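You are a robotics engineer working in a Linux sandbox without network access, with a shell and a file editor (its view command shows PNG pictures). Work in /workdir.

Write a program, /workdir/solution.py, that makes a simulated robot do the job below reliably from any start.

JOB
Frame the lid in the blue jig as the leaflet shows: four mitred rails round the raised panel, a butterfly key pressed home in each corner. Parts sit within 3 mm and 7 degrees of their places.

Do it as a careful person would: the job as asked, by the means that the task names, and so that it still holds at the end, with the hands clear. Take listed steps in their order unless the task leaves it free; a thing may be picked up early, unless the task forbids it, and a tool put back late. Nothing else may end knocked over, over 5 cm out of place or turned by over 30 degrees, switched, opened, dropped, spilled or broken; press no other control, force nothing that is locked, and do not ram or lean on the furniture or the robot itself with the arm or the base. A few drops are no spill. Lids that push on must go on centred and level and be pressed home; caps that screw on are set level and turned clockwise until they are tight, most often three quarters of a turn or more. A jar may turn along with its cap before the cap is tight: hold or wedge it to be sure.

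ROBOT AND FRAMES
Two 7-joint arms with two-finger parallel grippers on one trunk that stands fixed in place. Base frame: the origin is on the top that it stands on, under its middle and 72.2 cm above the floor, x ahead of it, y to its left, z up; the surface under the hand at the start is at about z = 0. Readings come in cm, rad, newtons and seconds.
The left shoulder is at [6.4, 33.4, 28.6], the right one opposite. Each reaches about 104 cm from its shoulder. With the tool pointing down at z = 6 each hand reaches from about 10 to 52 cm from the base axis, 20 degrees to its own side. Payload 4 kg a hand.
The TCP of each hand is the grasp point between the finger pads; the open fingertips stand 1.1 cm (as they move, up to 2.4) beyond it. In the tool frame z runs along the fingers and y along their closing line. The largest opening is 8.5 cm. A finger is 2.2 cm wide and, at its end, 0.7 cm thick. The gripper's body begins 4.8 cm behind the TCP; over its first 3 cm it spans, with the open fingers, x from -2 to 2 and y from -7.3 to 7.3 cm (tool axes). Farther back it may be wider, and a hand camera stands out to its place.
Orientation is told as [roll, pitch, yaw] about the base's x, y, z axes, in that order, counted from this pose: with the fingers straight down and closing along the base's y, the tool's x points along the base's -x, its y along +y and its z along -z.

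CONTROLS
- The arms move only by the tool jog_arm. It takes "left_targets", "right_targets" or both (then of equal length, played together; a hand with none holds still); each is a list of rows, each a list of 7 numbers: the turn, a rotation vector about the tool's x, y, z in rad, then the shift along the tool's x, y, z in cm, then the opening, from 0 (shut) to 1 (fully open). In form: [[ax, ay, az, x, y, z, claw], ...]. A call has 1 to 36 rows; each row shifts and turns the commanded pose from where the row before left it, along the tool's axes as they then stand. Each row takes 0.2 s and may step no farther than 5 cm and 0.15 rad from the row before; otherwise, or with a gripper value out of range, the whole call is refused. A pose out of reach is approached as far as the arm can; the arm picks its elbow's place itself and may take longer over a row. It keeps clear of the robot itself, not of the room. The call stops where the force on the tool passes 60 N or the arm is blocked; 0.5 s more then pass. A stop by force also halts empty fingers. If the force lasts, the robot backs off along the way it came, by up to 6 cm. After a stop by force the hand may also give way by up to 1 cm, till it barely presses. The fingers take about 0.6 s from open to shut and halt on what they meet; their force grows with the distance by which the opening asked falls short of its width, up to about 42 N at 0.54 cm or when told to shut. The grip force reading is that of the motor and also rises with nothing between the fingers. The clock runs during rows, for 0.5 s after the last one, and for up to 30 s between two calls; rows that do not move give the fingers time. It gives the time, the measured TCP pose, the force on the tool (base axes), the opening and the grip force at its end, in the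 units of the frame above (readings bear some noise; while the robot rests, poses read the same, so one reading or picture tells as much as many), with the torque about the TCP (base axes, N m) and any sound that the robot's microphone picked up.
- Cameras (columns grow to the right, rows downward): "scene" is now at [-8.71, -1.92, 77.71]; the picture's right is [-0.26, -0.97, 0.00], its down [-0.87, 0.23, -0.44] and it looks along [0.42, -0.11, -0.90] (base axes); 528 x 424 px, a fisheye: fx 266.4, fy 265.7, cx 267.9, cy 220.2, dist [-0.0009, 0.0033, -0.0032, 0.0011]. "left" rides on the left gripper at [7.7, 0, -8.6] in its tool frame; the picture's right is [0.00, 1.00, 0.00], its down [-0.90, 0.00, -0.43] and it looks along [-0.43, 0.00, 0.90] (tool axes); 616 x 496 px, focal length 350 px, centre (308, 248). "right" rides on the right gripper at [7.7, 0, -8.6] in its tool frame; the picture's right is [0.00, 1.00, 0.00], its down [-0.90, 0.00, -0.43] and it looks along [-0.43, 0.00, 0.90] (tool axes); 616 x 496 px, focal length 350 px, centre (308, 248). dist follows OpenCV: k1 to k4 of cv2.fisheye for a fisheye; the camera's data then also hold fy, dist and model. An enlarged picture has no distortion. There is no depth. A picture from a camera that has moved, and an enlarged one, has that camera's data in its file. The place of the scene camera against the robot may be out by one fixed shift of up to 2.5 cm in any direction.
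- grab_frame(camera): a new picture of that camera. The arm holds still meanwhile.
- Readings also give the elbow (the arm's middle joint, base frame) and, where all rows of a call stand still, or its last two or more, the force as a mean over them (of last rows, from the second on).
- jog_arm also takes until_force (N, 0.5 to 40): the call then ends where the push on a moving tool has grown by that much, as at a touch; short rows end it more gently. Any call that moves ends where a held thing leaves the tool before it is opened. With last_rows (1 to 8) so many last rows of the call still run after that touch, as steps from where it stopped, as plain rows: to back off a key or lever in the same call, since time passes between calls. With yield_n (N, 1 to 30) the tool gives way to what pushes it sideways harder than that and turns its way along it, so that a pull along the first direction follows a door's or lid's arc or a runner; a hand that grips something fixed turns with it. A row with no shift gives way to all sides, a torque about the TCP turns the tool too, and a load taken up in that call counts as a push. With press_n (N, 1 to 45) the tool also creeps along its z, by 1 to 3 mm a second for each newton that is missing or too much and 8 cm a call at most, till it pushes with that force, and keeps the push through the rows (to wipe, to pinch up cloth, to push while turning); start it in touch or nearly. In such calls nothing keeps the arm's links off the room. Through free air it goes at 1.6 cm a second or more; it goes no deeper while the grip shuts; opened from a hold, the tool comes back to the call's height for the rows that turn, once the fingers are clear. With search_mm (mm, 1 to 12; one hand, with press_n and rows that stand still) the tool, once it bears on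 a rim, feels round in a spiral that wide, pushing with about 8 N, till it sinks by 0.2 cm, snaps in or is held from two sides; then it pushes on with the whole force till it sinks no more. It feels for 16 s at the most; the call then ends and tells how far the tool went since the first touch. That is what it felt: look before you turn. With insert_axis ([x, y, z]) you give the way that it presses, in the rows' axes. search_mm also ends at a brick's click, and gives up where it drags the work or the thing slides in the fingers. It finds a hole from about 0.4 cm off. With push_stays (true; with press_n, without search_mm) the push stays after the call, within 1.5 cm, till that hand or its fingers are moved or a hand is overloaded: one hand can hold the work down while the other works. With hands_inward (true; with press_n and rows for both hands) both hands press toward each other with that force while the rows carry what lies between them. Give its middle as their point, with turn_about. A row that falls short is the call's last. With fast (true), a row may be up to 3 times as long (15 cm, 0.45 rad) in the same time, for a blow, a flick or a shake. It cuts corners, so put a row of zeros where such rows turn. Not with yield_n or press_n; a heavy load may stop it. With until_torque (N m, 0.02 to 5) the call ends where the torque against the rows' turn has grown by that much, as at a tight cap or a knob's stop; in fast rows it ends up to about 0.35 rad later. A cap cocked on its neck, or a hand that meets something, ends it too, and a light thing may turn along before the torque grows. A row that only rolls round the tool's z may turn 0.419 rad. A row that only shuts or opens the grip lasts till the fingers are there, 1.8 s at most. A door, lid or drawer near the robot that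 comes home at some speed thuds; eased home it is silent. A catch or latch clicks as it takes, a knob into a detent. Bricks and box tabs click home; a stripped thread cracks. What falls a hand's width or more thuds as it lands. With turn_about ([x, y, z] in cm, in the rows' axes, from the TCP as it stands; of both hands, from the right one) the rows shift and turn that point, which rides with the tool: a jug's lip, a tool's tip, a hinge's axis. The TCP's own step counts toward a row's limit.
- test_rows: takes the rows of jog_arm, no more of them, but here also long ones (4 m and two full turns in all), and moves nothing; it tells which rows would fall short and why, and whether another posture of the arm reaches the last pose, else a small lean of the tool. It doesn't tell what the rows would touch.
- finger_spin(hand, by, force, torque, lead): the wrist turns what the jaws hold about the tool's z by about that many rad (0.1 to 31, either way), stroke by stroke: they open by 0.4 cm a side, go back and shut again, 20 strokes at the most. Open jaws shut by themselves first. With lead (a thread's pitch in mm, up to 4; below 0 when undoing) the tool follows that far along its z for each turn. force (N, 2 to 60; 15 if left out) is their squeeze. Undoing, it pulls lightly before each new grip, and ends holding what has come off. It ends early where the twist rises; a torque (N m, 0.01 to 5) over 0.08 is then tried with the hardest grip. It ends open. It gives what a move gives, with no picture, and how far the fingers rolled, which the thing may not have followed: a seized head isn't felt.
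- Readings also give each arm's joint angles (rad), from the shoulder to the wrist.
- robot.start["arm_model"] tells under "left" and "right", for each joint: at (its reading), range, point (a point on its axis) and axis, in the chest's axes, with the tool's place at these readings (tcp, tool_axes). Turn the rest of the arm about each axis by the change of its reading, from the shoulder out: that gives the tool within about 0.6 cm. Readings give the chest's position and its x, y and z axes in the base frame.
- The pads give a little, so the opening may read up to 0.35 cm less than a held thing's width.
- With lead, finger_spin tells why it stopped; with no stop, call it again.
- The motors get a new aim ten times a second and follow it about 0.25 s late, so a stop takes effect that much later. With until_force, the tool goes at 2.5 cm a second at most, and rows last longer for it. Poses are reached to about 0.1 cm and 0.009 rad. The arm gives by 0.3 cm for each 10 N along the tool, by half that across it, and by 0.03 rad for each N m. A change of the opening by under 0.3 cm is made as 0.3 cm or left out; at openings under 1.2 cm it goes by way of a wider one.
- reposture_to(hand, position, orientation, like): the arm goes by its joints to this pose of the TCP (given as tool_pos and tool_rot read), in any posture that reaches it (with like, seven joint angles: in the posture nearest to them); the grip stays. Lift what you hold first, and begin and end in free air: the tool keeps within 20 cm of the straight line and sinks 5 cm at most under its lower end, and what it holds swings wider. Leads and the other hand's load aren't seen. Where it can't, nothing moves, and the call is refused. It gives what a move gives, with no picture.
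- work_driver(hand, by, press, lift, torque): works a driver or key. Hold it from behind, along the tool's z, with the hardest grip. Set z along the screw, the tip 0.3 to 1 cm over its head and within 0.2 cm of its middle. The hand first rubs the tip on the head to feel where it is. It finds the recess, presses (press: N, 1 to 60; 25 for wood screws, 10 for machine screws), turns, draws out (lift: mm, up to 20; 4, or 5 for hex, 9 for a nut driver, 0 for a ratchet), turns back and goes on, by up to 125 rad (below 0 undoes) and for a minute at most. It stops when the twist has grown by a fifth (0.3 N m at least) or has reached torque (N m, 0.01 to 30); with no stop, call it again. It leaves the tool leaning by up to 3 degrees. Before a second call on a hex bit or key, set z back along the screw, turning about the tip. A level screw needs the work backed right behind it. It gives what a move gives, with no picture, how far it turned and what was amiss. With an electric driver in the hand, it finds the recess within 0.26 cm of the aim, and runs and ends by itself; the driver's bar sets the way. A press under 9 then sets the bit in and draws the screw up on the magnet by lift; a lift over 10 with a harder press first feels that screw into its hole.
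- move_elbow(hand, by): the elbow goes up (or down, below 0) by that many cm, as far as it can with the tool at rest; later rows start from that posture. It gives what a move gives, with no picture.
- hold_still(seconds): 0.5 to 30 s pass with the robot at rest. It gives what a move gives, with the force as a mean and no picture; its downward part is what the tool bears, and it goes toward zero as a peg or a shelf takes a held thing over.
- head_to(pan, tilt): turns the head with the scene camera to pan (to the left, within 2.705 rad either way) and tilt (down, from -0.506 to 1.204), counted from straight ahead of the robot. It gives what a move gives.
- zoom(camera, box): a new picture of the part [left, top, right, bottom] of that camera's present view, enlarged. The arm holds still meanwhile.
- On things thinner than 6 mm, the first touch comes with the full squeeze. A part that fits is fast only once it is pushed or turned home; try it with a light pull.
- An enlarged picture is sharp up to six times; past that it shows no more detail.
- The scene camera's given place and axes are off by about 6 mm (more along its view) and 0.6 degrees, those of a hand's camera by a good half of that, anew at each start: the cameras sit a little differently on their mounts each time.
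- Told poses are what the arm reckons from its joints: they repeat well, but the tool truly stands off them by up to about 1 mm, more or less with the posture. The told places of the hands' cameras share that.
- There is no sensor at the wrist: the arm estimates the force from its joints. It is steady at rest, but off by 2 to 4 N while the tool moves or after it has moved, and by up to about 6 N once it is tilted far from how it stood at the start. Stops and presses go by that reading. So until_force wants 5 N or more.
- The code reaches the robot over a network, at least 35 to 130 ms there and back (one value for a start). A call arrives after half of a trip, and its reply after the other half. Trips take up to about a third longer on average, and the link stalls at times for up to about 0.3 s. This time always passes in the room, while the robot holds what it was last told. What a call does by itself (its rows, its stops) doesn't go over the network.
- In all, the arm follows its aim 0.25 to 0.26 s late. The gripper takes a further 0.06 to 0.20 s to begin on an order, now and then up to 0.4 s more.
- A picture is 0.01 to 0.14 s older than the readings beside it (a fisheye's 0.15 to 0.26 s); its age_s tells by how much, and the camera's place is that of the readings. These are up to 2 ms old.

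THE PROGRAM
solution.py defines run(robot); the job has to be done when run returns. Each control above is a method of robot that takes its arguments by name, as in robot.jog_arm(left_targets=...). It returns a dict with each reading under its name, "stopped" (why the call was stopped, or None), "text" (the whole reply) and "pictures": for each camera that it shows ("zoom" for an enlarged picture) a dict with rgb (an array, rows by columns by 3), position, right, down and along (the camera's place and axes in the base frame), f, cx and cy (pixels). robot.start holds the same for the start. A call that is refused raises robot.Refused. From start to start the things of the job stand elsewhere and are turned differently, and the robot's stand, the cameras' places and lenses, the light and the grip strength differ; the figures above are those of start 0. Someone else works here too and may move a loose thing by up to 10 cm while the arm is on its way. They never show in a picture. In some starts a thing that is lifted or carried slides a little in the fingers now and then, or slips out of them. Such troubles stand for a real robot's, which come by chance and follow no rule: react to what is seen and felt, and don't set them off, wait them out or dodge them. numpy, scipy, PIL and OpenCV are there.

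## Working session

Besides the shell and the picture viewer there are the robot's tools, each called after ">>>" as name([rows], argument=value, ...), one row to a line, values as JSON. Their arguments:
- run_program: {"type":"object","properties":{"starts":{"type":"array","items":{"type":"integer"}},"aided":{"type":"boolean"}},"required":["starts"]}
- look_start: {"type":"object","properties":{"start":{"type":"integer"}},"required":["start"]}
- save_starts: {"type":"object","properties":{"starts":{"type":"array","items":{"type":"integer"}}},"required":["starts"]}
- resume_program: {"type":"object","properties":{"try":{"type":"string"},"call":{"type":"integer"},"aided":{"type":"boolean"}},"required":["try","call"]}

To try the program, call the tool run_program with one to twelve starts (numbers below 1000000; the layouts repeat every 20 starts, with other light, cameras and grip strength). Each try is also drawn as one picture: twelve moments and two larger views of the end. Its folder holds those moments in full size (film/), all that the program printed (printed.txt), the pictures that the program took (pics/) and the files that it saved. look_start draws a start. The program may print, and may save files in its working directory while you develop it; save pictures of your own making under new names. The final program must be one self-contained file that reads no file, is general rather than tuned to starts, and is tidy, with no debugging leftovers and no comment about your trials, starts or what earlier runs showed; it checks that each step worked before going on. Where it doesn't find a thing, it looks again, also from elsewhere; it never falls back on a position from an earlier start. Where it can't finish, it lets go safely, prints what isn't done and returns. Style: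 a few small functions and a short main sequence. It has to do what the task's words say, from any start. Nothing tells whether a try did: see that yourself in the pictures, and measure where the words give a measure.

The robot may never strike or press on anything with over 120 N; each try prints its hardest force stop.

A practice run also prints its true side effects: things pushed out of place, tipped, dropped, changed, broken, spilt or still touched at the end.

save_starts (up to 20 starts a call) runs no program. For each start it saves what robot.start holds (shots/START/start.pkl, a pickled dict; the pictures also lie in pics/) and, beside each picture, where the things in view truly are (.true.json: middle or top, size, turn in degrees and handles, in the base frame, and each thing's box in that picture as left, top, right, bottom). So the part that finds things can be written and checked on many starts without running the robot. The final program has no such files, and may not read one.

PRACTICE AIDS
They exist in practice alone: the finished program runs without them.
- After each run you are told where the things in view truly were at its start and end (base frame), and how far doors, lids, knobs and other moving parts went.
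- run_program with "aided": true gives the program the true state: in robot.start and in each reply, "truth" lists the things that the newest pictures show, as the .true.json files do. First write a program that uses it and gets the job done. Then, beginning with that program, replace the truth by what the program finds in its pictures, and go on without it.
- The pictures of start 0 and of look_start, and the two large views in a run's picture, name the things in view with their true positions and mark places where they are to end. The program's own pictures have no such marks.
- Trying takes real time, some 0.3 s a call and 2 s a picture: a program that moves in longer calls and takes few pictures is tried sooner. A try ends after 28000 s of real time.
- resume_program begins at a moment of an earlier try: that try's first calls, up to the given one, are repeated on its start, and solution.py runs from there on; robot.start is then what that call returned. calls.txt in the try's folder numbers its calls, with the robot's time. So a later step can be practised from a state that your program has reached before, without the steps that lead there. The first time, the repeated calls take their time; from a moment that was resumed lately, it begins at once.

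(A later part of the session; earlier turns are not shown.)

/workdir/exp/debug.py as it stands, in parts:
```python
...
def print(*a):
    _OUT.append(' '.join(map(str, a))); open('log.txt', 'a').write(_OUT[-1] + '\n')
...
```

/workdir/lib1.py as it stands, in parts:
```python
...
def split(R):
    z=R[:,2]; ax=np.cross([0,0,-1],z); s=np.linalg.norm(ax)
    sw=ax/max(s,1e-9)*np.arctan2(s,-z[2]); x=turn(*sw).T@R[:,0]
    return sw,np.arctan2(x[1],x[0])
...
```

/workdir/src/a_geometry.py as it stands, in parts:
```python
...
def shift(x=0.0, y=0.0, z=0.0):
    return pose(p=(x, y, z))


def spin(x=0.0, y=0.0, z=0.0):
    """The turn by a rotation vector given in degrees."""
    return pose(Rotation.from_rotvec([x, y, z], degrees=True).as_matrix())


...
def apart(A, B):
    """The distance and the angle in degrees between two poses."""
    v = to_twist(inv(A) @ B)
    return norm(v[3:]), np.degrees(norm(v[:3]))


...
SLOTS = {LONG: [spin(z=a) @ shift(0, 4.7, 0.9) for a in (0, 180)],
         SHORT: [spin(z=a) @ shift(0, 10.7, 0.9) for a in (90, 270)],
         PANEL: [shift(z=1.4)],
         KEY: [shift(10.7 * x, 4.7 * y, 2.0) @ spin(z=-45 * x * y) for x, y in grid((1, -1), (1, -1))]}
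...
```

>>> run_program(starts=[101,102,103,104,105,106,107,108,109,110])

```text
start 101: the program ran to its end; ended at 599 s after 312 calls; force stops 0; side effects: none; picture: runs/037_start101/film.png
truly, at the start (base frame, cm): blue framing jig middle [33.6, -31.5, 2.7], turned -45.0 degrees; long mitred rail middle [19.2, -16.8, 2.1], turned 45.0 degrees; short mitred rail middle [4.8, -10.9, 2.1], turned 45.0 degrees; long mitred rail middle [14.1, -11.7, 2.1], turned 45.0 degrees; short mitred rail middle [20.9, 3.5, 2.1], turned -143.0 degrees; raised pine panel middle [47.4, -48.1, 2.6], turned 45.0 degrees; maple butterfly key middle [44.6, -65.5, 0.7], turned -32.0 degrees; maple butterfly key middle [45.1, -61.0, 2.4], turned 121.0 degrees; maple butterfly key middle [59.4, -44.7, 2.4], turned 86.0 degrees; maple butterfly key middle [59.3, -51.7, 2.4], turned -157.0 degrees; framed lid leaflet middle [55.1, -9.9, 13.3], turned -45.0 degrees; lid parts board middle [35.7, -29.3, 0.6], turned -45.0 degrees
truly, at the end (base frame, cm): blue framing jig middle [33.6, -31.5, 2.7], turned -45.0 degrees; long mitred rail middle [37.0, -28.2, 4.1], turned 135.0 degrees; short mitred rail middle [26.0, -23.9, 4.1], turned -135.0 degrees; long mitred rail middle [30.3, -34.8, 4.1], turned -45.0 degrees; short mitred rail middle [41.2, -39.1, 4.1], turned 45.0 degrees; raised pine panel middle [33.6, -31.5, 4.6], turned -45.0 degrees; maple butterfly key middle [44.5, -35.8, 5.2], turned 90.0 degrees; maple butterfly key middle [22.7, -27.3, 5.2], turned 91.0 degrees; maple butterfly key middle [29.4, -20.6, 5.2], turned 180.0 degrees; maple butterfly key middle [37.8, -42.4, 5.2], turned -180.0 degrees; lid parts board middle [35.7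, -29.3, 0.6], turned -45.0 degrees; framed lid leaflet middle [55.1, -9.9, 13.3], turned -45.0 degrees
The lid is framed.

start 102: the program ran to its end; ended at 487 s after 275 calls; force stops 0; side effects: none; picture: runs/037_start102/film.png
truly, at the start (base frame, cm): blue framing jig middle [40.7, -24.4, 2.7], turned -45.0 degrees; long mitred rail middle [26.3, -9.8, 2.1], turned 45.0 degrees; short mitred rail middle [11.9, -3.8, 2.1], turned 45.0 degrees; long mitred rail middle [21.2, -4.7, 2.1], turned 45.0 degrees; short mitred rail middle [29.6, 13.4, 2.1], turned -38.0 degrees; raised pine panel middle [54.4, -41.0, 2.6], turned 45.0 degrees; maple butterfly key middle [63.9, -56.7, 2.4], turned -111.0 degrees; maple butterfly key middle [51.4, -56.9, 1.2], turned -75.0 degrees; maple butterfly key middle [70.8, -45.3, 2.4], turned 54.0 degrees; maple butterfly key middle [66.5, -39.8, 2.4], turned -175.0 degrees; framed lid leaflet middle [62.7, -3.4, 13.3], turned -45.0 degrees; lid parts board middle [42.8, -22.3, 0.6], turned -45.0 degrees
truly, at the end (base frame, cm): blue framing jig middle [40.7, -24.4, 2.7], turned -45.0 degrees; long mitred rail middle [44.0, -21.1, 4.1], turned 135.0 degrees; short mitred rail middle [48.3, -32.0, 4.1], turned 45.0 degrees; long mitred rail middle [37.4, -27.7, 4.1], turned -45.0 degrees; short mitred rail middle [33.2, -16.8, 4.1], turned -135.0 degrees; raised pine panel middle [40.7, -24.4, 4.6], turned -45.0 degrees; maple butterfly key middle [29.9, -20.1, 5.2], turned -90.0 degrees; maple butterfly key middle [36.5, -13.5, 5.2], turned 0.0 degrees; maple butterfly key middle [51.6, -28.7, 5.2], turned 90.0 degrees; maple butterfly key middle [44.9, -35.3, 5.2], turned 0.0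 degrees; lid parts board middle [42.8, -22.3, 0.6], turned -45.0 degrees; framed lid leaflet middle [62.7, -3.4, 13.3], turned -45.0 degrees
The lid is framed.

start 103: the program ran to its end; ended at 480 s after 274 calls; force stops 0; side effects: none; picture: runs/037_start103/film.png
truly, at the start (base frame, cm): blue framing jig middle [39.1, -24.8, 2.6], turned 44.0 degrees; long mitred rail middle [29.8, -13.3, 2.1], turned 45.0 degrees; short mitred rail middle [15.4, -7.4, 2.1], turned 45.0 degrees; long mitred rail middle [24.7, -8.2, 2.1], turned 45.0 degrees; short mitred rail middle [23.0, 9.3, 1.8], turned 9.0 degrees; raised pine panel middle [58.0, -44.6, 2.6], turned 45.0 degrees; maple butterfly key middle [61.9, -63.7, 2.4], turned 176.0 degrees; maple butterfly key middle [67.2, -55.9, 2.4], turned -90.0 degrees; framed lid leaflet middle [65.7, -6.4, 13.3], turned -45.0 degrees; lid parts board middle [46.3, -25.8, 0.6], turned -45.0 degrees
truly, at the end (base frame, cm): blue framing jig middle [39.1, -24.8, 2.6], turned 44.0 degrees; long mitred rail middle [42.4, -28.2, 4.0], turned 44.0 degrees; short mitred rail middle [46.8, -17.4, 4.1], turned 134.0 degrees; long mitred rail middle [35.9, -21.4, 4.0], turned -136.0 degrees; short mitred rail middle [31.4, -32.3, 3.9], turned -46.0 degrees; raised pine panel middle [39.1, -24.9, 4.5], turned 44.0 degrees; maple butterfly key middle [34.7, -35.7, 5.0], turned -1.0 degrees; maple butterfly key middle [50.1, -20.8, 5.2], turned -91.0 degrees; maple butterfly key middle [28.2, -28.9, 5.0], turned -91.0 degrees; maple butterfly key middle [43.6, -14.0, 5.2], turned 179.0 degrees; lid parts board middle [46.3, -25.8, 0.6], turned -45.0 degrees; framed lid leaflet middle [65.7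, -6.4, 13.3], turned -45.0 degrees
The lid is framed.

start 104: the program ran to its end; ended at 505 s after 280 calls; force stops 0; side effects: none; picture: runs/037_start104/film.png
truly, at the start (base frame, cm): blue framing jig middle [40.7, -24.4, 2.7], turned -45.0 degrees; long mitred rail middle [26.3, -9.8, 2.1], turned 45.0 degrees; short mitred rail middle [11.9, -3.8, 2.1], turned 45.0 degrees; long mitred rail middle [21.2, -4.7, 2.1], turned 45.0 degrees; short mitred rail middle [26.2, 15.2, 2.1], turned -116.0 degrees; raised pine panel middle [54.4, -41.0, 2.6], turned 45.0 degrees; maple butterfly key middle [63.7, -62.0, 1.2], turned -81.0 degrees; maple butterfly key middle [55.0, -51.5, 2.4], turned -18.0 degrees; maple butterfly key middle [64.3, -40.4, 2.4], turned 106.0 degrees; maple butterfly key middle [72.5, -44.4, 2.4], turned 37.0 degrees; framed lid leaflet middle [62.2, -2.9, 13.3], turned -45.0 degrees; lid parts board middle [42.8, -22.3, 0.6], turned -45.0 degrees
truly, at the end (base frame, cm): blue framing jig middle [40.7, -24.4, 2.7], turned -45.0 degrees; long mitred rail middle [44.1, -21.1, 4.1], turned 135.0 degrees; short mitred rail middle [48.3, -32.0, 4.1], turned 45.0 degrees; long mitred rail middle [37.4, -27.7, 4.1], turned -45.0 degrees; short mitred rail middle [33.1, -16.8, 4.1], turned -135.0 degrees; raised pine panel middle [40.7, -24.4, 4.6], turned -45.0 degrees; maple butterfly key middle [36.5, -13.5, 5.2], turned -1.0 degrees; maple butterfly key middle [51.6, -28.6, 5.2], turned -91.0 degrees; maple butterfly key middle [45.0, -35.2, 5.2], turned 179.0 degrees; maple butterfly key middle [29.8, -20.1, 5.2], turned 90.0 degrees; lid parts board middle [42.8, -22.3, 0.6], turned -45.0 degrees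; framed lid leaflet middle [62.2, -2.9, 13.3], turned -45.0 degrees
The lid is framed.

start 105: the program ran to its end; ended at 563 s after 317 calls; force stops 0; side effects: none; picture: runs/037_start105/film.png
truly, at the start (base frame, cm): blue framing jig middle [43.8, -27.8, 2.7], turned 48.0 degrees; long mitred rail middle [26.3, -9.8, 2.1], turned 45.0 degrees; short mitred rail middle [11.9, -3.8, 2.1], turned 45.0 degrees; long mitred rail middle [21.2, -4.7, 2.1], turned 45.0 degrees; short mitred rail middle [23.2, 7.5, 2.1], turned 45.0 degrees; raised pine panel middle [49.0, -46.0, 2.6], turned -144.0 degrees; maple butterfly key middle [54.6, -55.4, 2.4], turned -43.0 degrees; maple butterfly key middle [56.3, -51.9, 2.4], turned -63.0 degrees; maple butterfly key middle [67.4, -38.6, 2.4], turned 157.0 degrees; maple butterfly key middle [62.8, -42.6, 2.4], turned 86.0 degrees; framed lid leaflet middle [61.3, -2.4, 13.3], turned -45.0 degrees; lid parts board middle [42.8, -22.3, 0.6], turned -45.0 degrees
truly, at the end (base frame, cm): blue framing jig middle [43.8, -27.8, 2.7], turned 48.0 degrees; long mitred rail middle [40.3, -24.6, 4.1], turned -132.0 degrees; short mitred rail middle [51.0, -19.8, 4.1], turned 138.0 degrees; long mitred rail middle [47.3, -30.9, 4.1], turned 48.0 degrees; short mitred rail middle [36.7, -35.8, 4.1], turned -42.0 degrees; raised pine panel middle [43.8, -27.8, 4.6], turned -132.0 degrees; maple butterfly key middle [47.5, -16.7, 5.2], turned 3.0 degrees; maple butterfly key middle [33.2, -32.6, 5.2], turned -87.0 degrees; maple butterfly key middle [54.5, -23.0, 5.2], turned 93.0 degrees; maple butterfly key middle [40.2, -38.9, 5.2], turned 3.0 degrees; lid parts board middle [42.8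, -22.3, 0.6], turned -45.0 degrees; framed lid leaflet middle [61.3, -2.4, 13.3], turned -45.0 degrees
Trying again: the key slipped out
The lid is framed.

start 106: the program ran to its end; ended at 628 s after 334 calls; force stops 0; side effects: none; picture: runs/037_start106/film.png
truly, at the start (base frame, cm): blue framing jig middle [39.1, -22.8, 2.7], turned 46.0 degrees; long mitred rail middle [26.3, -9.8, 2.1], turned 45.0 degrees; short mitred rail middle [11.9, -3.8, 2.1], turned 45.0 degrees; long mitred rail middle [21.2, -4.7, 2.1], turned 45.0 degrees; short mitred rail middle [21.4, 11.9, 2.1], turned -154.0 degrees; raised pine panel middle [45.3, -51.0, 2.2], turned 146.0 degrees; maple butterfly key middle [60.0, -53.5, 2.4], turned 73.0 degrees; maple butterfly key middle [61.1, -57.8, 2.4], turned 62.0 degrees; maple butterfly key middle [65.1, -41.4, 2.4], turned -128.0 degrees; maple butterfly key middle [76.5, -48.6, 0.7], turned -143.0 degrees; framed lid leaflet middle [62.2, -2.8, 13.3], turned -45.0 degrees; lid parts board middle [42.8, -22.3, 0.6], turned -45.0 degrees
truly, at the end (base frame, cm): blue framing jig middle [39.1, -22.8, 2.7], turned 46.0 degrees; long mitred rail middle [35.8, -19.5, 4.1], turned -134.0 degrees; short mitred rail middle [31.7, -30.5, 4.1], turned -44.0 degrees; long mitred rail middle [42.5, -26.1, 4.1], turned 46.0 degrees; short mitred rail middle [46.6, -15.1, 4.1], turned 136.0 degrees; raised pine panel middle [39.2, -22.8, 4.6], turned -134.0 degrees; maple butterfly key middle [43.2, -11.8, 5.2], turned -179.0 degrees; maple butterfly key middle [35.1, -33.8, 5.2], turned 1.0 degrees; maple butterfly key middle [28.4, -27.2, 5.2], turned -89.0 degrees; maple butterfly key middle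 [50.0, -18.4, 5.2], turned 91.0 degrees; lid parts board middle [42.8, -22.3, 0.6], turned -45.0 degrees; framed lid leaflet middle [62.2, -2.8, 13.3], turned -45.0 degrees
Trying again: the short rail slipped out
Trying again: the panel has moved
The lid is framed.

start 107: the program ran to its end; ended at 886 s after 413 calls; force stops 0; side effects: none; picture: runs/037_start107/film.png
truly, at the start (base frame, cm): blue framing jig middle [40.7, -24.4, 2.7], turned -45.0 degrees; long mitred rail middle [26.3, -9.8, 2.1], turned 45.0 degrees; short mitred rail middle [11.9, -3.8, 2.1], turned 45.0 degrees; long mitred rail middle [23.1, -1.6, 2.1], turned 50.0 degrees; short mitred rail middle [17.1, 9.6, 2.0], turned 102.0 degrees; raised pine panel middle [51.3, -42.7, 2.6], turned -144.0 degrees; maple butterfly key middle [68.4, -57.9, 1.2], turned 81.0 degrees; maple butterfly key middle [65.0, -59.5, 1.2], turned -98.0 degrees; maple butterfly key middle [72.9, -46.5, 2.4], turned 149.0 degrees; maple butterfly key middle [72.5, -54.3, 0.7], turned 35.0 degrees; framed lid leaflet middle [62.2, -2.8, 13.3], turned -45.0 degrees; lid parts board middle [42.8, -22.3, 0.6], turned -45.0 degrees
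truly, at the end (base frame, cm): blue framing jig middle [40.7, -24.4, 2.7], turned -45.0 degrees; long mitred rail middle [44.1, -21.1, 4.1], turned 135.0 degrees; short mitred rail middle [48.3, -31.9, 4.1], turned 45.0 degrees; long mitred rail middle [37.3, -27.7, 4.1], turned -45.0 degrees; short mitred rail middle [33.1, -16.8, 4.1], turned -135.0 degrees; raised pine panel middle [40.7, -24.4, 4.6], turned 135.0 degrees; maple butterfly key middle [36.5, -13.5, 5.2], turned 0.0 degrees; maple butterfly key middle [51.6, -28.7, 5.2], turned -90.0 degrees; maple butterfly key middle [44.9, -35.3, 5.2], turned -180.0 degrees; maple butterfly key middle [29.7, -20.1, 5.2], turned -90.0 degrees; lid parts board middle [42.8, -22.3, 0.6], turned -45.0 degrees; framed lid leaflet middle [62.2, -2.8, 13.3], turned -45.0 degrees
Trying again: the key slipped out
Trying again: the key slipped out
Trying again: the key slipped out
Trying again: the key slipped out
The lid is framed.

start 108: the program ran to its end; ended at 586 s after 311 calls; force stops 0; side effects: none; picture: runs/037_start108/film.png
truly, at the start (base frame, cm): blue framing jig middle [37.1, -27.9, 2.7], turned -45.0 degrees; long mitred rail middle [23.4, -12.4, 2.1], turned -142.0 degrees; short mitred rail middle [8.3, -7.4, 2.1], turned 45.0 degrees; long mitred rail middle [17.7, -8.2, 2.1], turned 45.0 degrees; short mitred rail middle [23.1, 13.6, 2.0], turned 3.0 degrees; raised pine panel middle [50.9, -44.6, 2.6], turned 45.0 degrees; maple butterfly key middle [59.0, -57.4, 2.4], turned 10.0 degrees; maple butterfly key middle [59.9, -63.7, 1.2], turned 47.0 degrees; maple butterfly key middle [69.0, -50.4, 2.4], turned 18.0 degrees; maple butterfly key middle [58.9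, -45.2, 2.4], turned 116.0 degrees; framed lid leaflet middle [58.7, -6.4, 13.3], turned -45.0 degrees; lid parts board middle [39.2, -25.8, 0.6], turned -45.0 degrees
truly, at the end (base frame, cm): blue framing jig middle [37.1, -27.9, 2.7], turned -45.0 degrees; long mitred rail middle [40.5, -24.6, 4.1], turned 135.0 degrees; short mitred rail middle [44.7, -35.5, 4.1], turned 45.0 degrees; long mitred rail middle [33.8, -31.3, 4.1], turned -45.0 degrees; short mitred rail middle [29.5, -20.4, 4.1], turned -135.0 degrees; raised pine panel middle [37.2, -27.9, 4.6], turned -45.0 degrees; maple butterfly key middle [32.9, -17.1, 5.2], turned 180.0 degrees; maple butterfly key middle [26.2, -23.7, 5.2], turned 90.0 degrees; maple butterfly key middle [41.4, -38.8, 5.2], turned 0.0 degrees; maple butterfly key middle [48.1, -32.2, 5.2], turned 90.0 degrees; lid parts board middle [39.2, -25.8, 0.6], turned -45.0 degrees; framed lid leaflet middle [58.7, -6.4, 13.3], turned -45.0 degrees
Trying again: the key has moved
The lid is framed.

start 109: the program ran to its end; ended at 617 s after 328 calls; force stops 0; side effects: none; picture: runs/037_start109/film.png
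truly, at the start (base frame, cm): blue framing jig middle [40.7, -24.4, 2.7], turned -45.0 degrees; long mitred rail middle [26.3, -9.8, 2.1], turned 45.0 degrees; short mitred rail middle [24.7, -29.9, 1.5], turned 145.0 degrees; long mitred rail middle [21.2, -4.7, 2.1], turned 45.0 degrees; short mitred rail middle [17.3, 8.7, 2.1], turned -21.0 degrees; raised pine panel middle [50.5, -44.3, 2.6], turned -128.0 degrees; maple butterfly key middle [63.4, -63.0, 0.7], turned -125.0 degrees; maple butterfly key middle [57.0, -57.1, 2.4], turned 24.0 degrees; maple butterfly key middle [71.5, -42.4, 2.4], turned -131.0 degrees; maple butterfly key middle [68.3, -49.5, 2.4], turned -44.0 degrees; framed lid leaflet middle [62.2, -2.9, 13.3], turned -45.0 degrees; lid parts board middle [42.8, -22.3, 0.6], turned -45.0 degrees
truly, at the end (base frame, cm): blue framing jig middle [40.7, -24.4, 2.7], turned -45.0 degrees; long mitred rail middle [44.0, -21.0, 4.1], turned 135.0 degrees; short mitred rail middle [48.3, -32.0, 4.1], turned 45.0 degrees; long mitred rail middle [37.3, -27.7, 4.1], turned -45.0 degrees; short mitred rail middle [33.1, -16.8, 4.1], turned -135.0 degrees; raised pine panel middle [40.6, -24.4, 4.6], turned 135.0 degrees; maple butterfly key middle [51.6, -28.6, 5.2], turned -90.0 degrees; maple butterfly key middle [29.8, -20.1, 5.2], turned 90.0 degrees; maple butterfly key middle [36.4, -13.5, 5.2], turned 0.0 degrees; maple butterfly key middle [44.9, -35.3, 5.2], turned -1.0 degrees; lid parts board middle [42.8, -22.3, 0.6], turned -45.0 degrees; framed lid leaflet middle [62.2, -2.9, 13.3], turned -45.0 degrees
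The lid is framed.

start 110: the program ran to its end; ended at 509 s after 278 calls; force stops 0; side effects: none; picture: runs/037_start110/film.png
truly, at the start (base frame, cm): blue framing jig middle [39.9, -21.0, 2.7], turned 36.0 degrees; long mitred rail middle [26.3, -9.8, 2.1], turned 45.0 degrees; short mitred rail middle [11.9, -3.8, 2.1], turned 45.0 degrees; long mitred rail middle [21.2, -4.7, 2.1], turned 45.0 degrees; short mitred rail middle [27.7, 15.1, 2.1], turned -25.0 degrees; raised pine panel middle [46.9, -40.4, 2.6], turned -141.0 degrees; maple butterfly key middle [69.7, -58.6, 1.2], turned 50.0 degrees; maple butterfly key middle [58.3, -56.2, 2.4], turned -4.0 degrees; maple butterfly key middle [69.1, -37.7, 2.4], turned -178.0 degrees; maple butterfly key middle [69.8, -51.7, 2.4], turned 165.0 degrees; framed lid leaflet middle [61.4, -2.0, 13.3], turned -45.0 degrees; lid parts board middle [42.8, -22.3, 0.6], turned -45.0 degrees
truly, at the end (base frame, cm): blue framing jig middle [40.0, -21.0, 2.7], turned 36.0 degrees; long mitred rail middle [37.2, -17.2, 4.1], turned -144.0 degrees; short mitred rail middle [31.4, -27.4, 4.1], turned -54.0 degrees; long mitred rail middle [42.7, -24.8, 4.1], turned 36.0 degrees; short mitred rail middle [48.6, -14.6, 4.1], turned 126.0 degrees; raised pine panel middle [40.0, -21.0, 4.6], turned -144.0 degrees; maple butterfly key middle [45.8, -10.9, 5.2], turned 172.0 degrees; maple butterfly key middle [34.1, -31.2, 5.2], turned 171.0 degrees; maple butterfly key middle [28.5, -23.6, 5.2], turned -99.0 degrees; maple butterfly key middle [51.4, -18.5, 5.2], turned -98.0 degrees; lid parts board middle [42.8, -22.3, 0.6], turned -45.0 degrees; framed lid leaflet middle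 [61.4, -2.0, 13.3], turned -45.0 degrees
The lid is framed.
```

```bash
cd /workdir && ls runs/037_start107 runs/037_start107/film && ls runs/037_start107/pics | wc -l && head -c 1500 runs/037_start107/calls.txt; grep -n -i "left the tool\|thud" runs/037_start107/calls.txt | cut -c1-300
```

```text
runs/037_start107:
calls.txt
film
film.png
pics
printed.txt
solution.py

runs/037_start107/film:
00_0s.png
01_37s.png
02_78s.png
03_101s.png
04_156s.png
05_198s.png
06_281s.png
07_355s.png
08_506s.png
09_629s.png
10_820s.png
11_886s.png
216
1 2.7 s reposture_to
2 5.9 s reposture_to
3 8.0 s reposture_to
4 10.7 s reposture_to
5 12.7 s reposture_to
6 15.0 s reposture_to
7 16.0 s jog_arm
8 21.4 s reposture_to
9 21.6 s grab_frame
10 24.9 s reposture_to
11 25.0 s grab_frame
12 36.8 s reposture_to
13 37.0 s grab_frame
14 39.4 s reposture_to
15 39.6 s grab_frame
16 44.0 s jog_arm
17 44.2 s grab_frame
18 47.9 s jog_arm
19 48.0 s grab_frame
20 51.9 s jog_arm
21 52.1 s grab_frame
22 58.5 s jog_arm
23 61.2 s jog_arm
24 61.4 s grab_frame
25 65.1 s jog_arm
26 65.2 s grab_frame
27 71.7 s jog_arm
28 73.4 s jog_arm
29 73.6 s grab_frame
30 74.4 s jog_arm
31 76.3 s jog_arm
32 77.7 s jog_arm
33 84.2 s jog_arm
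34 84.4 s grab_frame
35 86.4 s jog_arm
36 86.5 s grab_frame
37 87.6 s jog_arm
38 89.2 s jog_arm
39 90.5 s jog_arm
40 93.1 s jog_arm
41 94.2 s jog_arm
42 95.5 s jog_arm
43 97.0 s jog_arm
44 98.4 s jog_arm
45 99.9 s jog_arm
46 101.0 s jog_arm
47 101.1 s grab_frame
48 102.2 s jog_arm
49 104.9 s jog_arm
50 105.0 s grab_frame
51 108.7 s jog_arm
52 108.8 s grab_frame
53 114.6 s jog_arm
54 116.4 s jog_arm
55 116.6 s grab_frame
56 117.5 s jog_arm
57 119.2 s jog_arm
58 120.4 s jog_arm
59 127.8 s jog_arm
60 128.0 s grab_frame
61 129.8 s jog_arm
62 130.0 s grab_frame
63 131.2 s jog_arm
64 132.8 s jog_arm
65 134.1 s jog_arm
66 136.7 s jog_arm
67 137.8 s jog_arm
68 139.5 s jog_arm
69 140.7 s jog_arm
70 142.2 s jog_arm
71 143.6 s jog_arm
72 144.7 s jog_arm
73 144.8 s grab_frame
74 146.0 s jog_arm
75 147.6 s move_elbow
76 150.3 s jog_arm
77 
```

View /workdir/runs/037_start107/film.png

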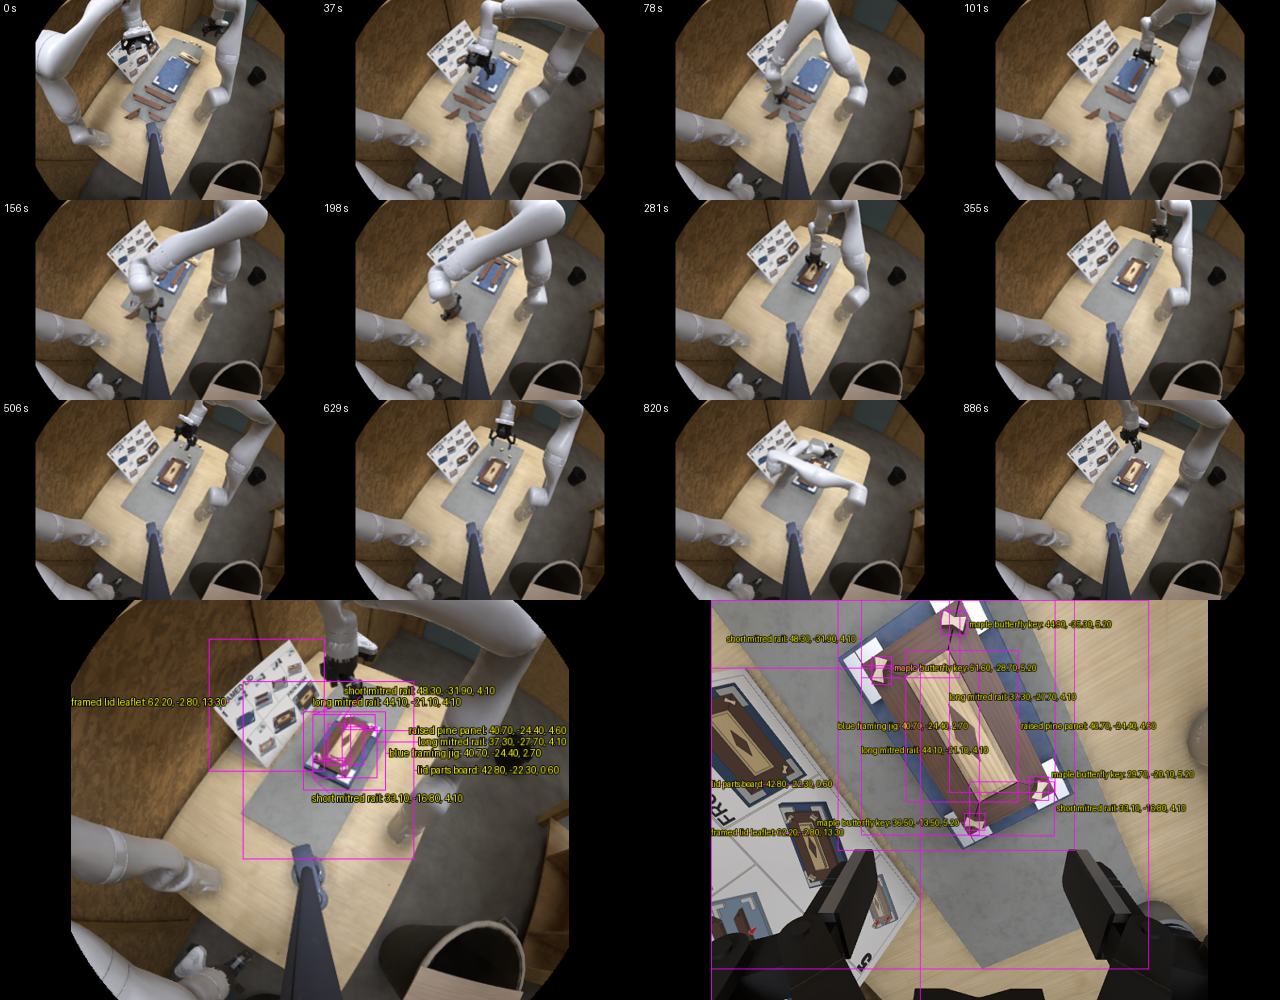

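```bash
cd /workdir && ls runs/037_start107/pics | grep png | tr '\n' ' '; echo; sed -n 175,345p runs/037_start107/calls.txt | awk '{printf "%s:%s:%s ", $1,$2,substr($4,1,4)}'; cat m.py
```

```text
000_left.png 000_right.png 000_scene.png 012_right.png 014_right.png 017_right.png 019_right.png 022_right.png 024_right.png 027_right.png 031_right.png 034_right.png 038_right.png 045_right.png 047_right.png 061_right.png 064_right.png 067_right.png 071_right.png 077_right.png 079_right.png 092_right.png 096_right.png 100_right.png 103_right.png 111_right.png 113_right.png 125_right.png 129_right.png 131_right.png 135_right.png 142_right.png 144_right.png 156_right.png 159_right.png 162_right.png 165_right.png 171_right.png 173_right.png 190_zoom.png 192_zoom.png 196_zoom.png 200_zoom.png 205_zoom.png 211_zoom.png 215_zoom.png 218_zoom.png 222_zoom.png 230_right.png 232_right.png 234_right.png 237_right.png 241_zoom.png 243_zoom.png 246_zoom.png 250_zoom.png 258_right.png 260_right.png 263_right.png 265_right.png 269_zoom.png 271_zoom.png 274_zoom.png 278_zoom.png 282_zoom.png 284_zoom.png 297_zoom.png 299_zoom.png 303_zoom.png 307_zoom.png 314_right.png 316_right.png 319_right.png 321_right.png 325_zoom.png 327_zoom.png 330_zoom.png 334_zoom.png 336_zoom.png 338_zoom.png 352_zoom.png 354_zoom.png 357_zoom.png 361_zoom.png 364_zoom.png 367_zoom.png 381_zoom.png 383_zoom.png 387_zoom.png 391_zoom.png 399_right.png 401_right.png 404_right.png 406_right.png 409_zoom.png 411_zoom.png 414_zoom.png 418_zoom.png 421_zoom.png 428_zoom.png 430_zoom.png 433_zoom.png 437_zoom.png 440_zoom.png 442_zoom.png 456_right.png 458_right.png 460_right.png 
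175:343.9:jog_ 176:345.6:jog_ 177:349.0:jog_ 178:349.2:zoom 179:351.1:move 180:355.0:jog_ 181:355.1:zoom 182:358.9:jog_ 183:362.9:jog_ 184:363.1:zoom 185:364.0:jog_ 186:365.6:jog_ 187:367.1:jog_ 188:367.3:zoom 189:371.4:jog_ 190:372.7:jog_ 191:373.9:jog_ 192:375.6:jog_ 193:376.7:jog_ 194:379.0:repo 195:379.1:grab 196:382.5:repo 197:382.7:grab 198:393.5:repo 199:393.6:grab 200:396.2:repo 201:396.4:grab 202:423.0:jog_ 203:426.5:jog_ 204:426.6:zoom 205:430.5:jog_ 206:430.6:zoom 207:435.1:jog_ 208:437.8:jog_ 209:438.0:zoom 210:438.9:jog_ 211:440.5:jog_ 212:441.9:jog_ 213:442.1:zoom 214:446.5:jog_ 215:447.8:jog_ 216:449.0:jog_ 217:450.9:jog_ 218:451.9:jog_ 219:458.7:repo 220:458.9:grab 221:461.7:repo 222:461.8:grab 223:473.2:repo 224:473.3:grab 225:477.5:repo 226:477.7:grab 227:506.2:jog_ 228:509.5:jog_ 229:509.7:zoom 230:513.6:jog_ 231:513.7:zoom 232:518.0:jog_ 233:519.8:jog_ 234:520.0:zoom 235:520.9:jog_ 236:522.7:jog_ 237:524.0:jog_ 238:524.2:zoom 239:532.1:jog_ 240:533.1:jog_ 241:533.3:zoom 242:535.0:jog_ 243:535.2:zoom 244:536.0:jog_ 245:537.7:jog_ 246:539.2:jog_ 247:540.5:jog_ 248:541.9:jog_ 249:543.4:jog_ 250:544.6:jog_ 251:547.5:jog_ 252:549.4:jog_ 253:550.3:jog_ 254:552.1:jog_ 255:554.4:jog_ 256:554.6:zoom 257:558.5:jog_ 258:558.6:zoom 259:562.2:jog_ 260:565.1:jog_ 261:565.2:zoom 262:566.1:jog_ 263:567.8:jog_ 264:569.0:jog_ 265:569.1:zoom 266:573.2:jog_ 267:574.5:jog_ 268:575.9:jog_ 269:577.6:jog_ 270:578.6:jog_ 271:582.2:repo 272:582.4:grab 273:585.8:repo 274:586.0:grab 275:597.2:repo 276:597.3:grab 277:599.7:repo 278:599.9:grab 279:628.8:jog_ 280:631.8:jog_ 281:632.0:zoom 282:635.9:jog_ 283:636.0:zoom 284:639.4:jog_ 285:641.1:jog_ 286:641.2:zoom 287:642.1:jog_ 288:643.8:jog_ 289:645.2:jog_ 290:645.4:zoom 291:652.1:jog_ 292:652.2:zoom 293:653.9:jog_ 294:654.0:zoom 295:654.9:jog_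 296:656.6:jog_ 297:658.0:jog_ 298:659.3:jog_ 299:660.6:jog_ 300:662.1:jog_ 301:663.4:jog_ 302:666.1:jog_ 303:667.9:jog_ 304:668.8:jog_ 305:670.4:jog_ 306:672.3:jog_ 307:672.5:zoom 308:676.4:jog_ 309:676.5:zoom 310:680.2:jog_ 311:683.5:jog_ 312:683.6:zoom 313:684.5:jog_ 314:686.1:jog_ 315:687.6:jog_ 316:687.8:zoom 317:695.6:jog_ 318:696.5:jog_ 319:696.6:zoom 320:698.3:jog_ 321:698.5:zoom 322:699.4:jog_ 323:700.8:jog_ 324:708.4:jog_ 325:709.7:jog_ 326:711.1:jog_ 327:712.4:jog_ 328:713.8:jog_ 329:715.1:jog_ 330:717.8:jog_ 331:719.7:jog_ 332:720.5:jog_ 333:722.2:jog_ 334:726.2:jog_ 335:726.4:zoom 336:730.3:jog_ 337:730.5:zoom 338:733.7:jog_ 339:738.8:jog_ 340:738.9:zoom 341:739.8:jog_ 342:741.5:jog_ 343:742.7:jog_ 344:742.9:zoom 345:750.7:jog_ import sys,cv2,numpy as np
out,cols,sc=sys.argv[1],int(sys.argv[2]),float(sys.argv[3])
I=[cv2.imread(f) for f in sys.argv[4:]]
H=max(i.shape[0] for i in I); W=max(i.shape[1] for i in I)
I=[np.pad(i,((0,H-i.shape[0]),(0,W-i.shape[1]),(0,0))) for i in I]
while len(I)%cols: I.append(I[0]*0)
m=np.vstack([np.hstack(I[r:r+cols]) for r in range(0,len(I),cols)])
cv2.imwrite('view/'+out+'.png',cv2.resize(m,None,fx=sc,fy=sc,interpolation=cv2.INTER_AREA))
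```

```bash
cd /workdir && P=runs/037_start107/pics; python m.py s107 5 0.48 $(for n in 190 196 200 205 211 215 218 222 241 246 250 269 274 278 282 297 303 307 325 330 334 381 387 391 409; do echo $P/${n}_zoom.png; done)
```

```text
(no output)
```

View /workdir/view/s107.png

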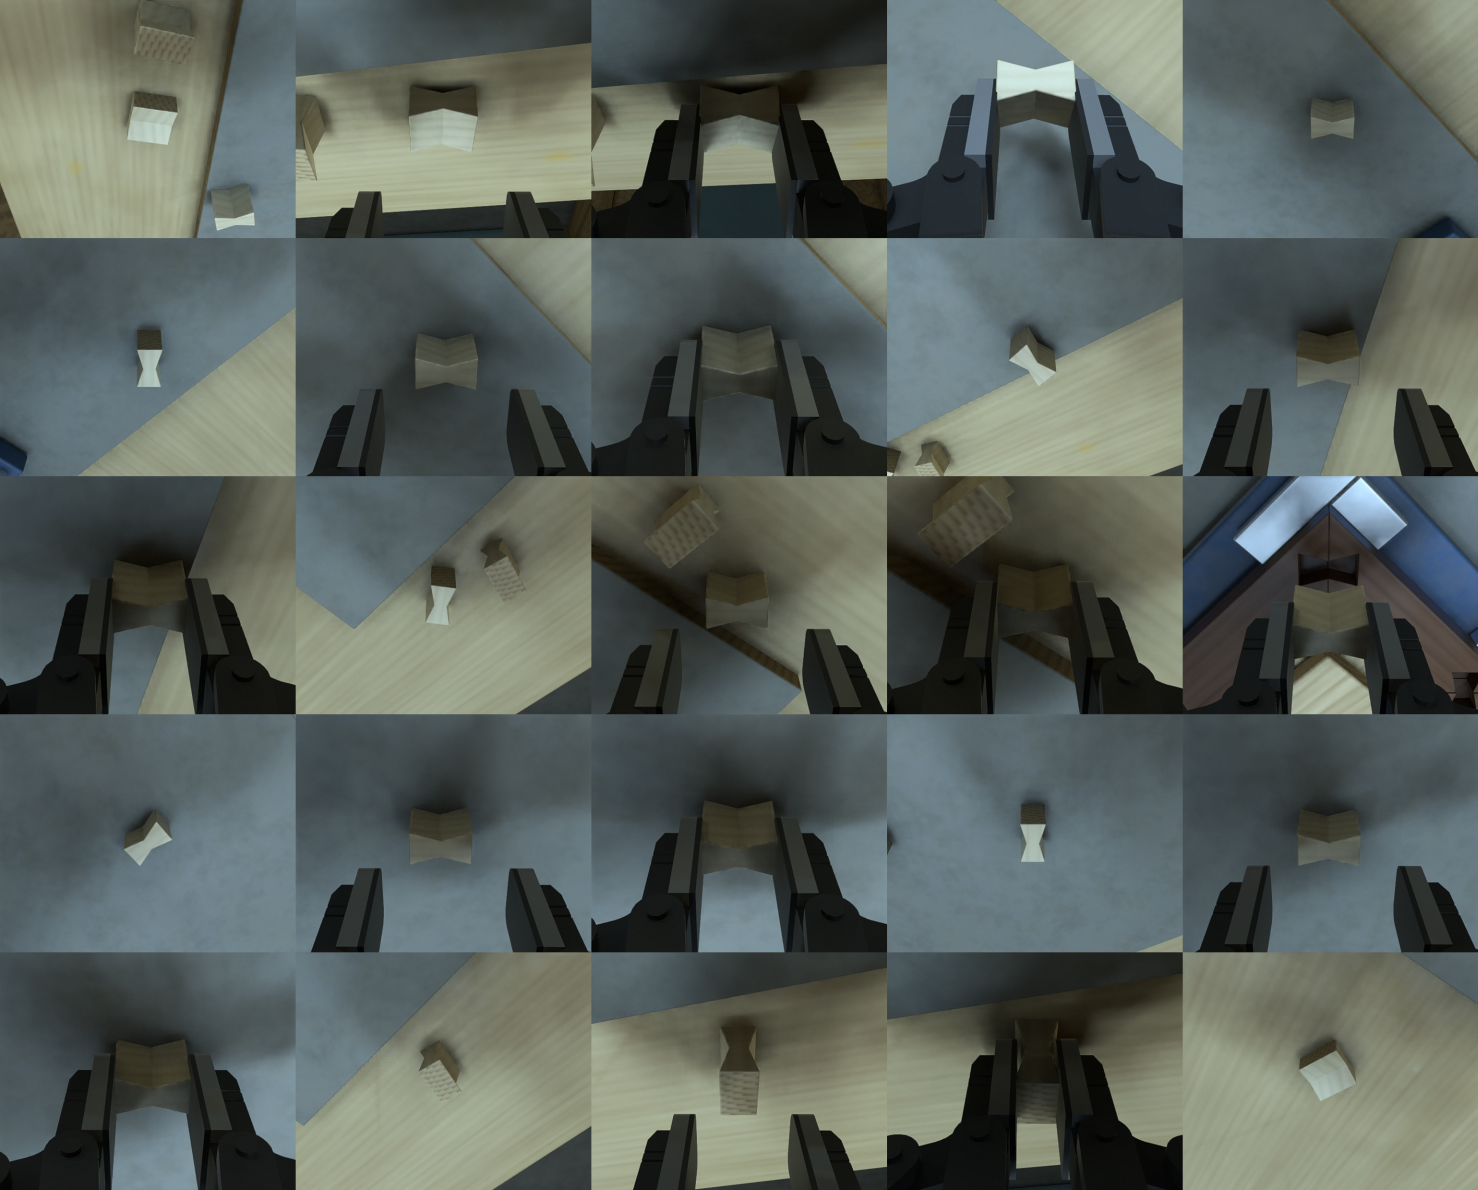

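```bash
cd /workdir && cat > t31.py <<'E'
import numpy as np, solution as S
D={
101:"J 33.6 -31.5 2.7 -45;L 37.0 -28.2 4.1 135;S 26.0 -23.9 4.1 -135;L 30.3 -34.8 4.1 -45;S 41.2 -39.1 4.1 45;P 33.6 -31.5 4.6 -45;K 44.5 -35.8 5.2 90;K 22.7 -27.3 5.2 91;K 29.4 -20.6 5.2 180;K 37.8 -42.4 5.2 -180",
102:"J 40.7 -24.4 2.7 -45;L 44.0 -21.1 4.1 135;S 48.3 -32.0 4.1 45;L 37.4 -27.7 4.1 -45;S 33.2 -16.8 4.1 -135;P 40.7 -24.4 4.6 -45;K 29.9 -20.1 5.2 -90;K 36.5 -13.5 5.2 0;K 51.6 -28.7 5.2 90;K 44.9 -35.3 5.2 0",
103:"J 39.1 -24.8 2.6 44;L 42.4 -28.2 4.0 44;S 46.8 -17.4 4.1 134;L 35.9 -21.4 4.0 -136;S 31.4 -32.3 3.9 -46;P 39.1 -24.9 4.5 44;K 34.7 -35.7 5.0 -1;K 50.1 -20.8 5.2 -91;K 28.2 -28.9 5.0 -91;K 43.6 -14.0 5.2 179",
104:"J 40.7 -24.4 2.7 -45;L 44.1 -21.1 4.1 135;S 48.3 -32.0 4.1 45;L 37.4 -27.7 4.1 -45;S 33.1 -16.8 4.1 -135;P 40.7 -24.4 4.6 -45;K 36.5 -13.5 5.2 -1;K 51.6 -28.6 5.2 -91;K 45.0 -35.2 5.2 179;K 29.8 -20.1 5.2 90",
105:"J 43.8 -27.8 2.7 48;L 40.3 -24.6 4.1 -132;S 51.0 -19.8 4.1 138;L 47.3 -30.9 4.1 48;S 36.7 -35.8 4.1 -42;P 43.8 -27.8 4.6 -132;K 47.5 -16.7 5.2 3;K 33.2 -32.6 5.2 -87;K 54.5 -23.0 5.2 93;K 40.2 -38.9 5.2 3",
106:"J 39.1 -22.8 2.7 46;L 35.8 -19.5 4.1 -134;S 31.7 -30.5 4.1 -44;L 42.5 -26.1 4.1 46;S 46.6 -15.1 4.1 136;P 39.2 -22.8 4.6 -134;K 43.2 -11.8 5.2 -179;K 35.1 -33.8 5.2 1;K 28.4 -27.2 5.2 -89;K 50.0 -18.4 5.2 91",
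107:"J 40.7 -24.4 2.7 -45;L 44.1 -21.1 4.1 135;S 48.3 -31.9 4.1 45;L 37.3 -27.7 4.1 -45;S 33.1 -16.8 4.1 -135;P 40.7 -24.4 4.6 135;K 36.5 -13.5 5.2 0;K 51.6 -28.7 5.2 -90;K 44.9 -35.3 5.2 -180;K 29.7 -20.1 5.2 -90",
108:"J 37.1 -27.9 2.7 -45;L 40.5 -24.6 4.1 135;S 44.7 -35.5 4.1 45;L 33.8 -31.3 4.1 -45;S 29.5 -20.4 4.1 -135;P 37.2 -27.9 4.6 -45;K 32.9 -17.1 5.2 180;K 26.2 -23.7 5.2 90;K 41.4 -38.8 5.2 0;K 48.1 -32.2 5.2 90",
109:"J 40.7 -24.4 2.7 -45;L 44.0 -21.0 4.1 135;S 48.3 -32.0 4.1 45;L 37.3 -27.7 4.1 -45;S 33.1 -16.8 4.1 -135;P 40.6 -24.4 4.6 135;K 51.6 -28.6 5.2 -90;K 29.8 -20.1 5.2 90;K 36.4 -13.5 5.2 0;K 44.9 -35.3 5.2 -1",
110:"J 40.0 -21.0 2.7 36;L 37.2 -17.2 4.1 -144;S 31.4 -27.4 4.1 -54;L 42.7 -24.8 4.1 36;S 48.6 -14.6 4.1 126;P 40.0 -21.0 4.6 -144;K 45.8 -10.9 5.2 172;K 34.1 -31.2 5.2 171;K 28.5 -23.6 5.2 -99;K 51.4 -18.5 5.2 -98"}
sh=dict(L=S.LONG,S=S.SHORT,P=S.PANEL,K=S.KEY)
def check(D):
  for k,s in D.items():
    e=[(t.split()[0],*map(float,t.split()[1:])) for t in s.split(';')]
    J=S.shift(e[0][1],e[0][2],e[0][3]+.5)@S.spin(z=e[0][4]); used=set(); w=[]
    for n,x,y,z,a in e[1:]:
        T=S.shift(x,y,z)@S.spin(z=a)
        d,an,i=min((*S.apart(J@P@A,T),i) for i,P in enumerate(S.SLOTS[sh[n]]) for A in ([np.eye(4),S.spin(z=180)] if n in 'PK' else [np.eye(4)]) if S.apart(J@P@A,T)[1]<91 or n not in 'PK')
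        used.add((n,i)); w.append((d,an))
    print(k,len(used),'places filled; worst %.1f mm %.0f deg'%(10*max(a for a,b in w),max(b for a,b in w)))
if __name__=='__main__': check(D)
E
python t31.py
```

```text
101 9 places filled; worst 0.8 mm 180 deg
102 9 places filled; worst 1.1 mm 180 deg
103 9 places filled; worst 1.4 mm 180 deg
104 9 places filled; worst 1.1 mm 180 deg
105 9 places filled; worst 0.8 mm 180 deg
106 9 places filled; worst 1.2 mm 180 deg
107 9 places filled; worst 1.2 mm 180 deg
108 9 places filled; worst 1.2 mm 180 deg
109 9 places filled; worst 1.0 mm 180 deg
110 9 places filled; worst 1.4 mm 180 deg
```

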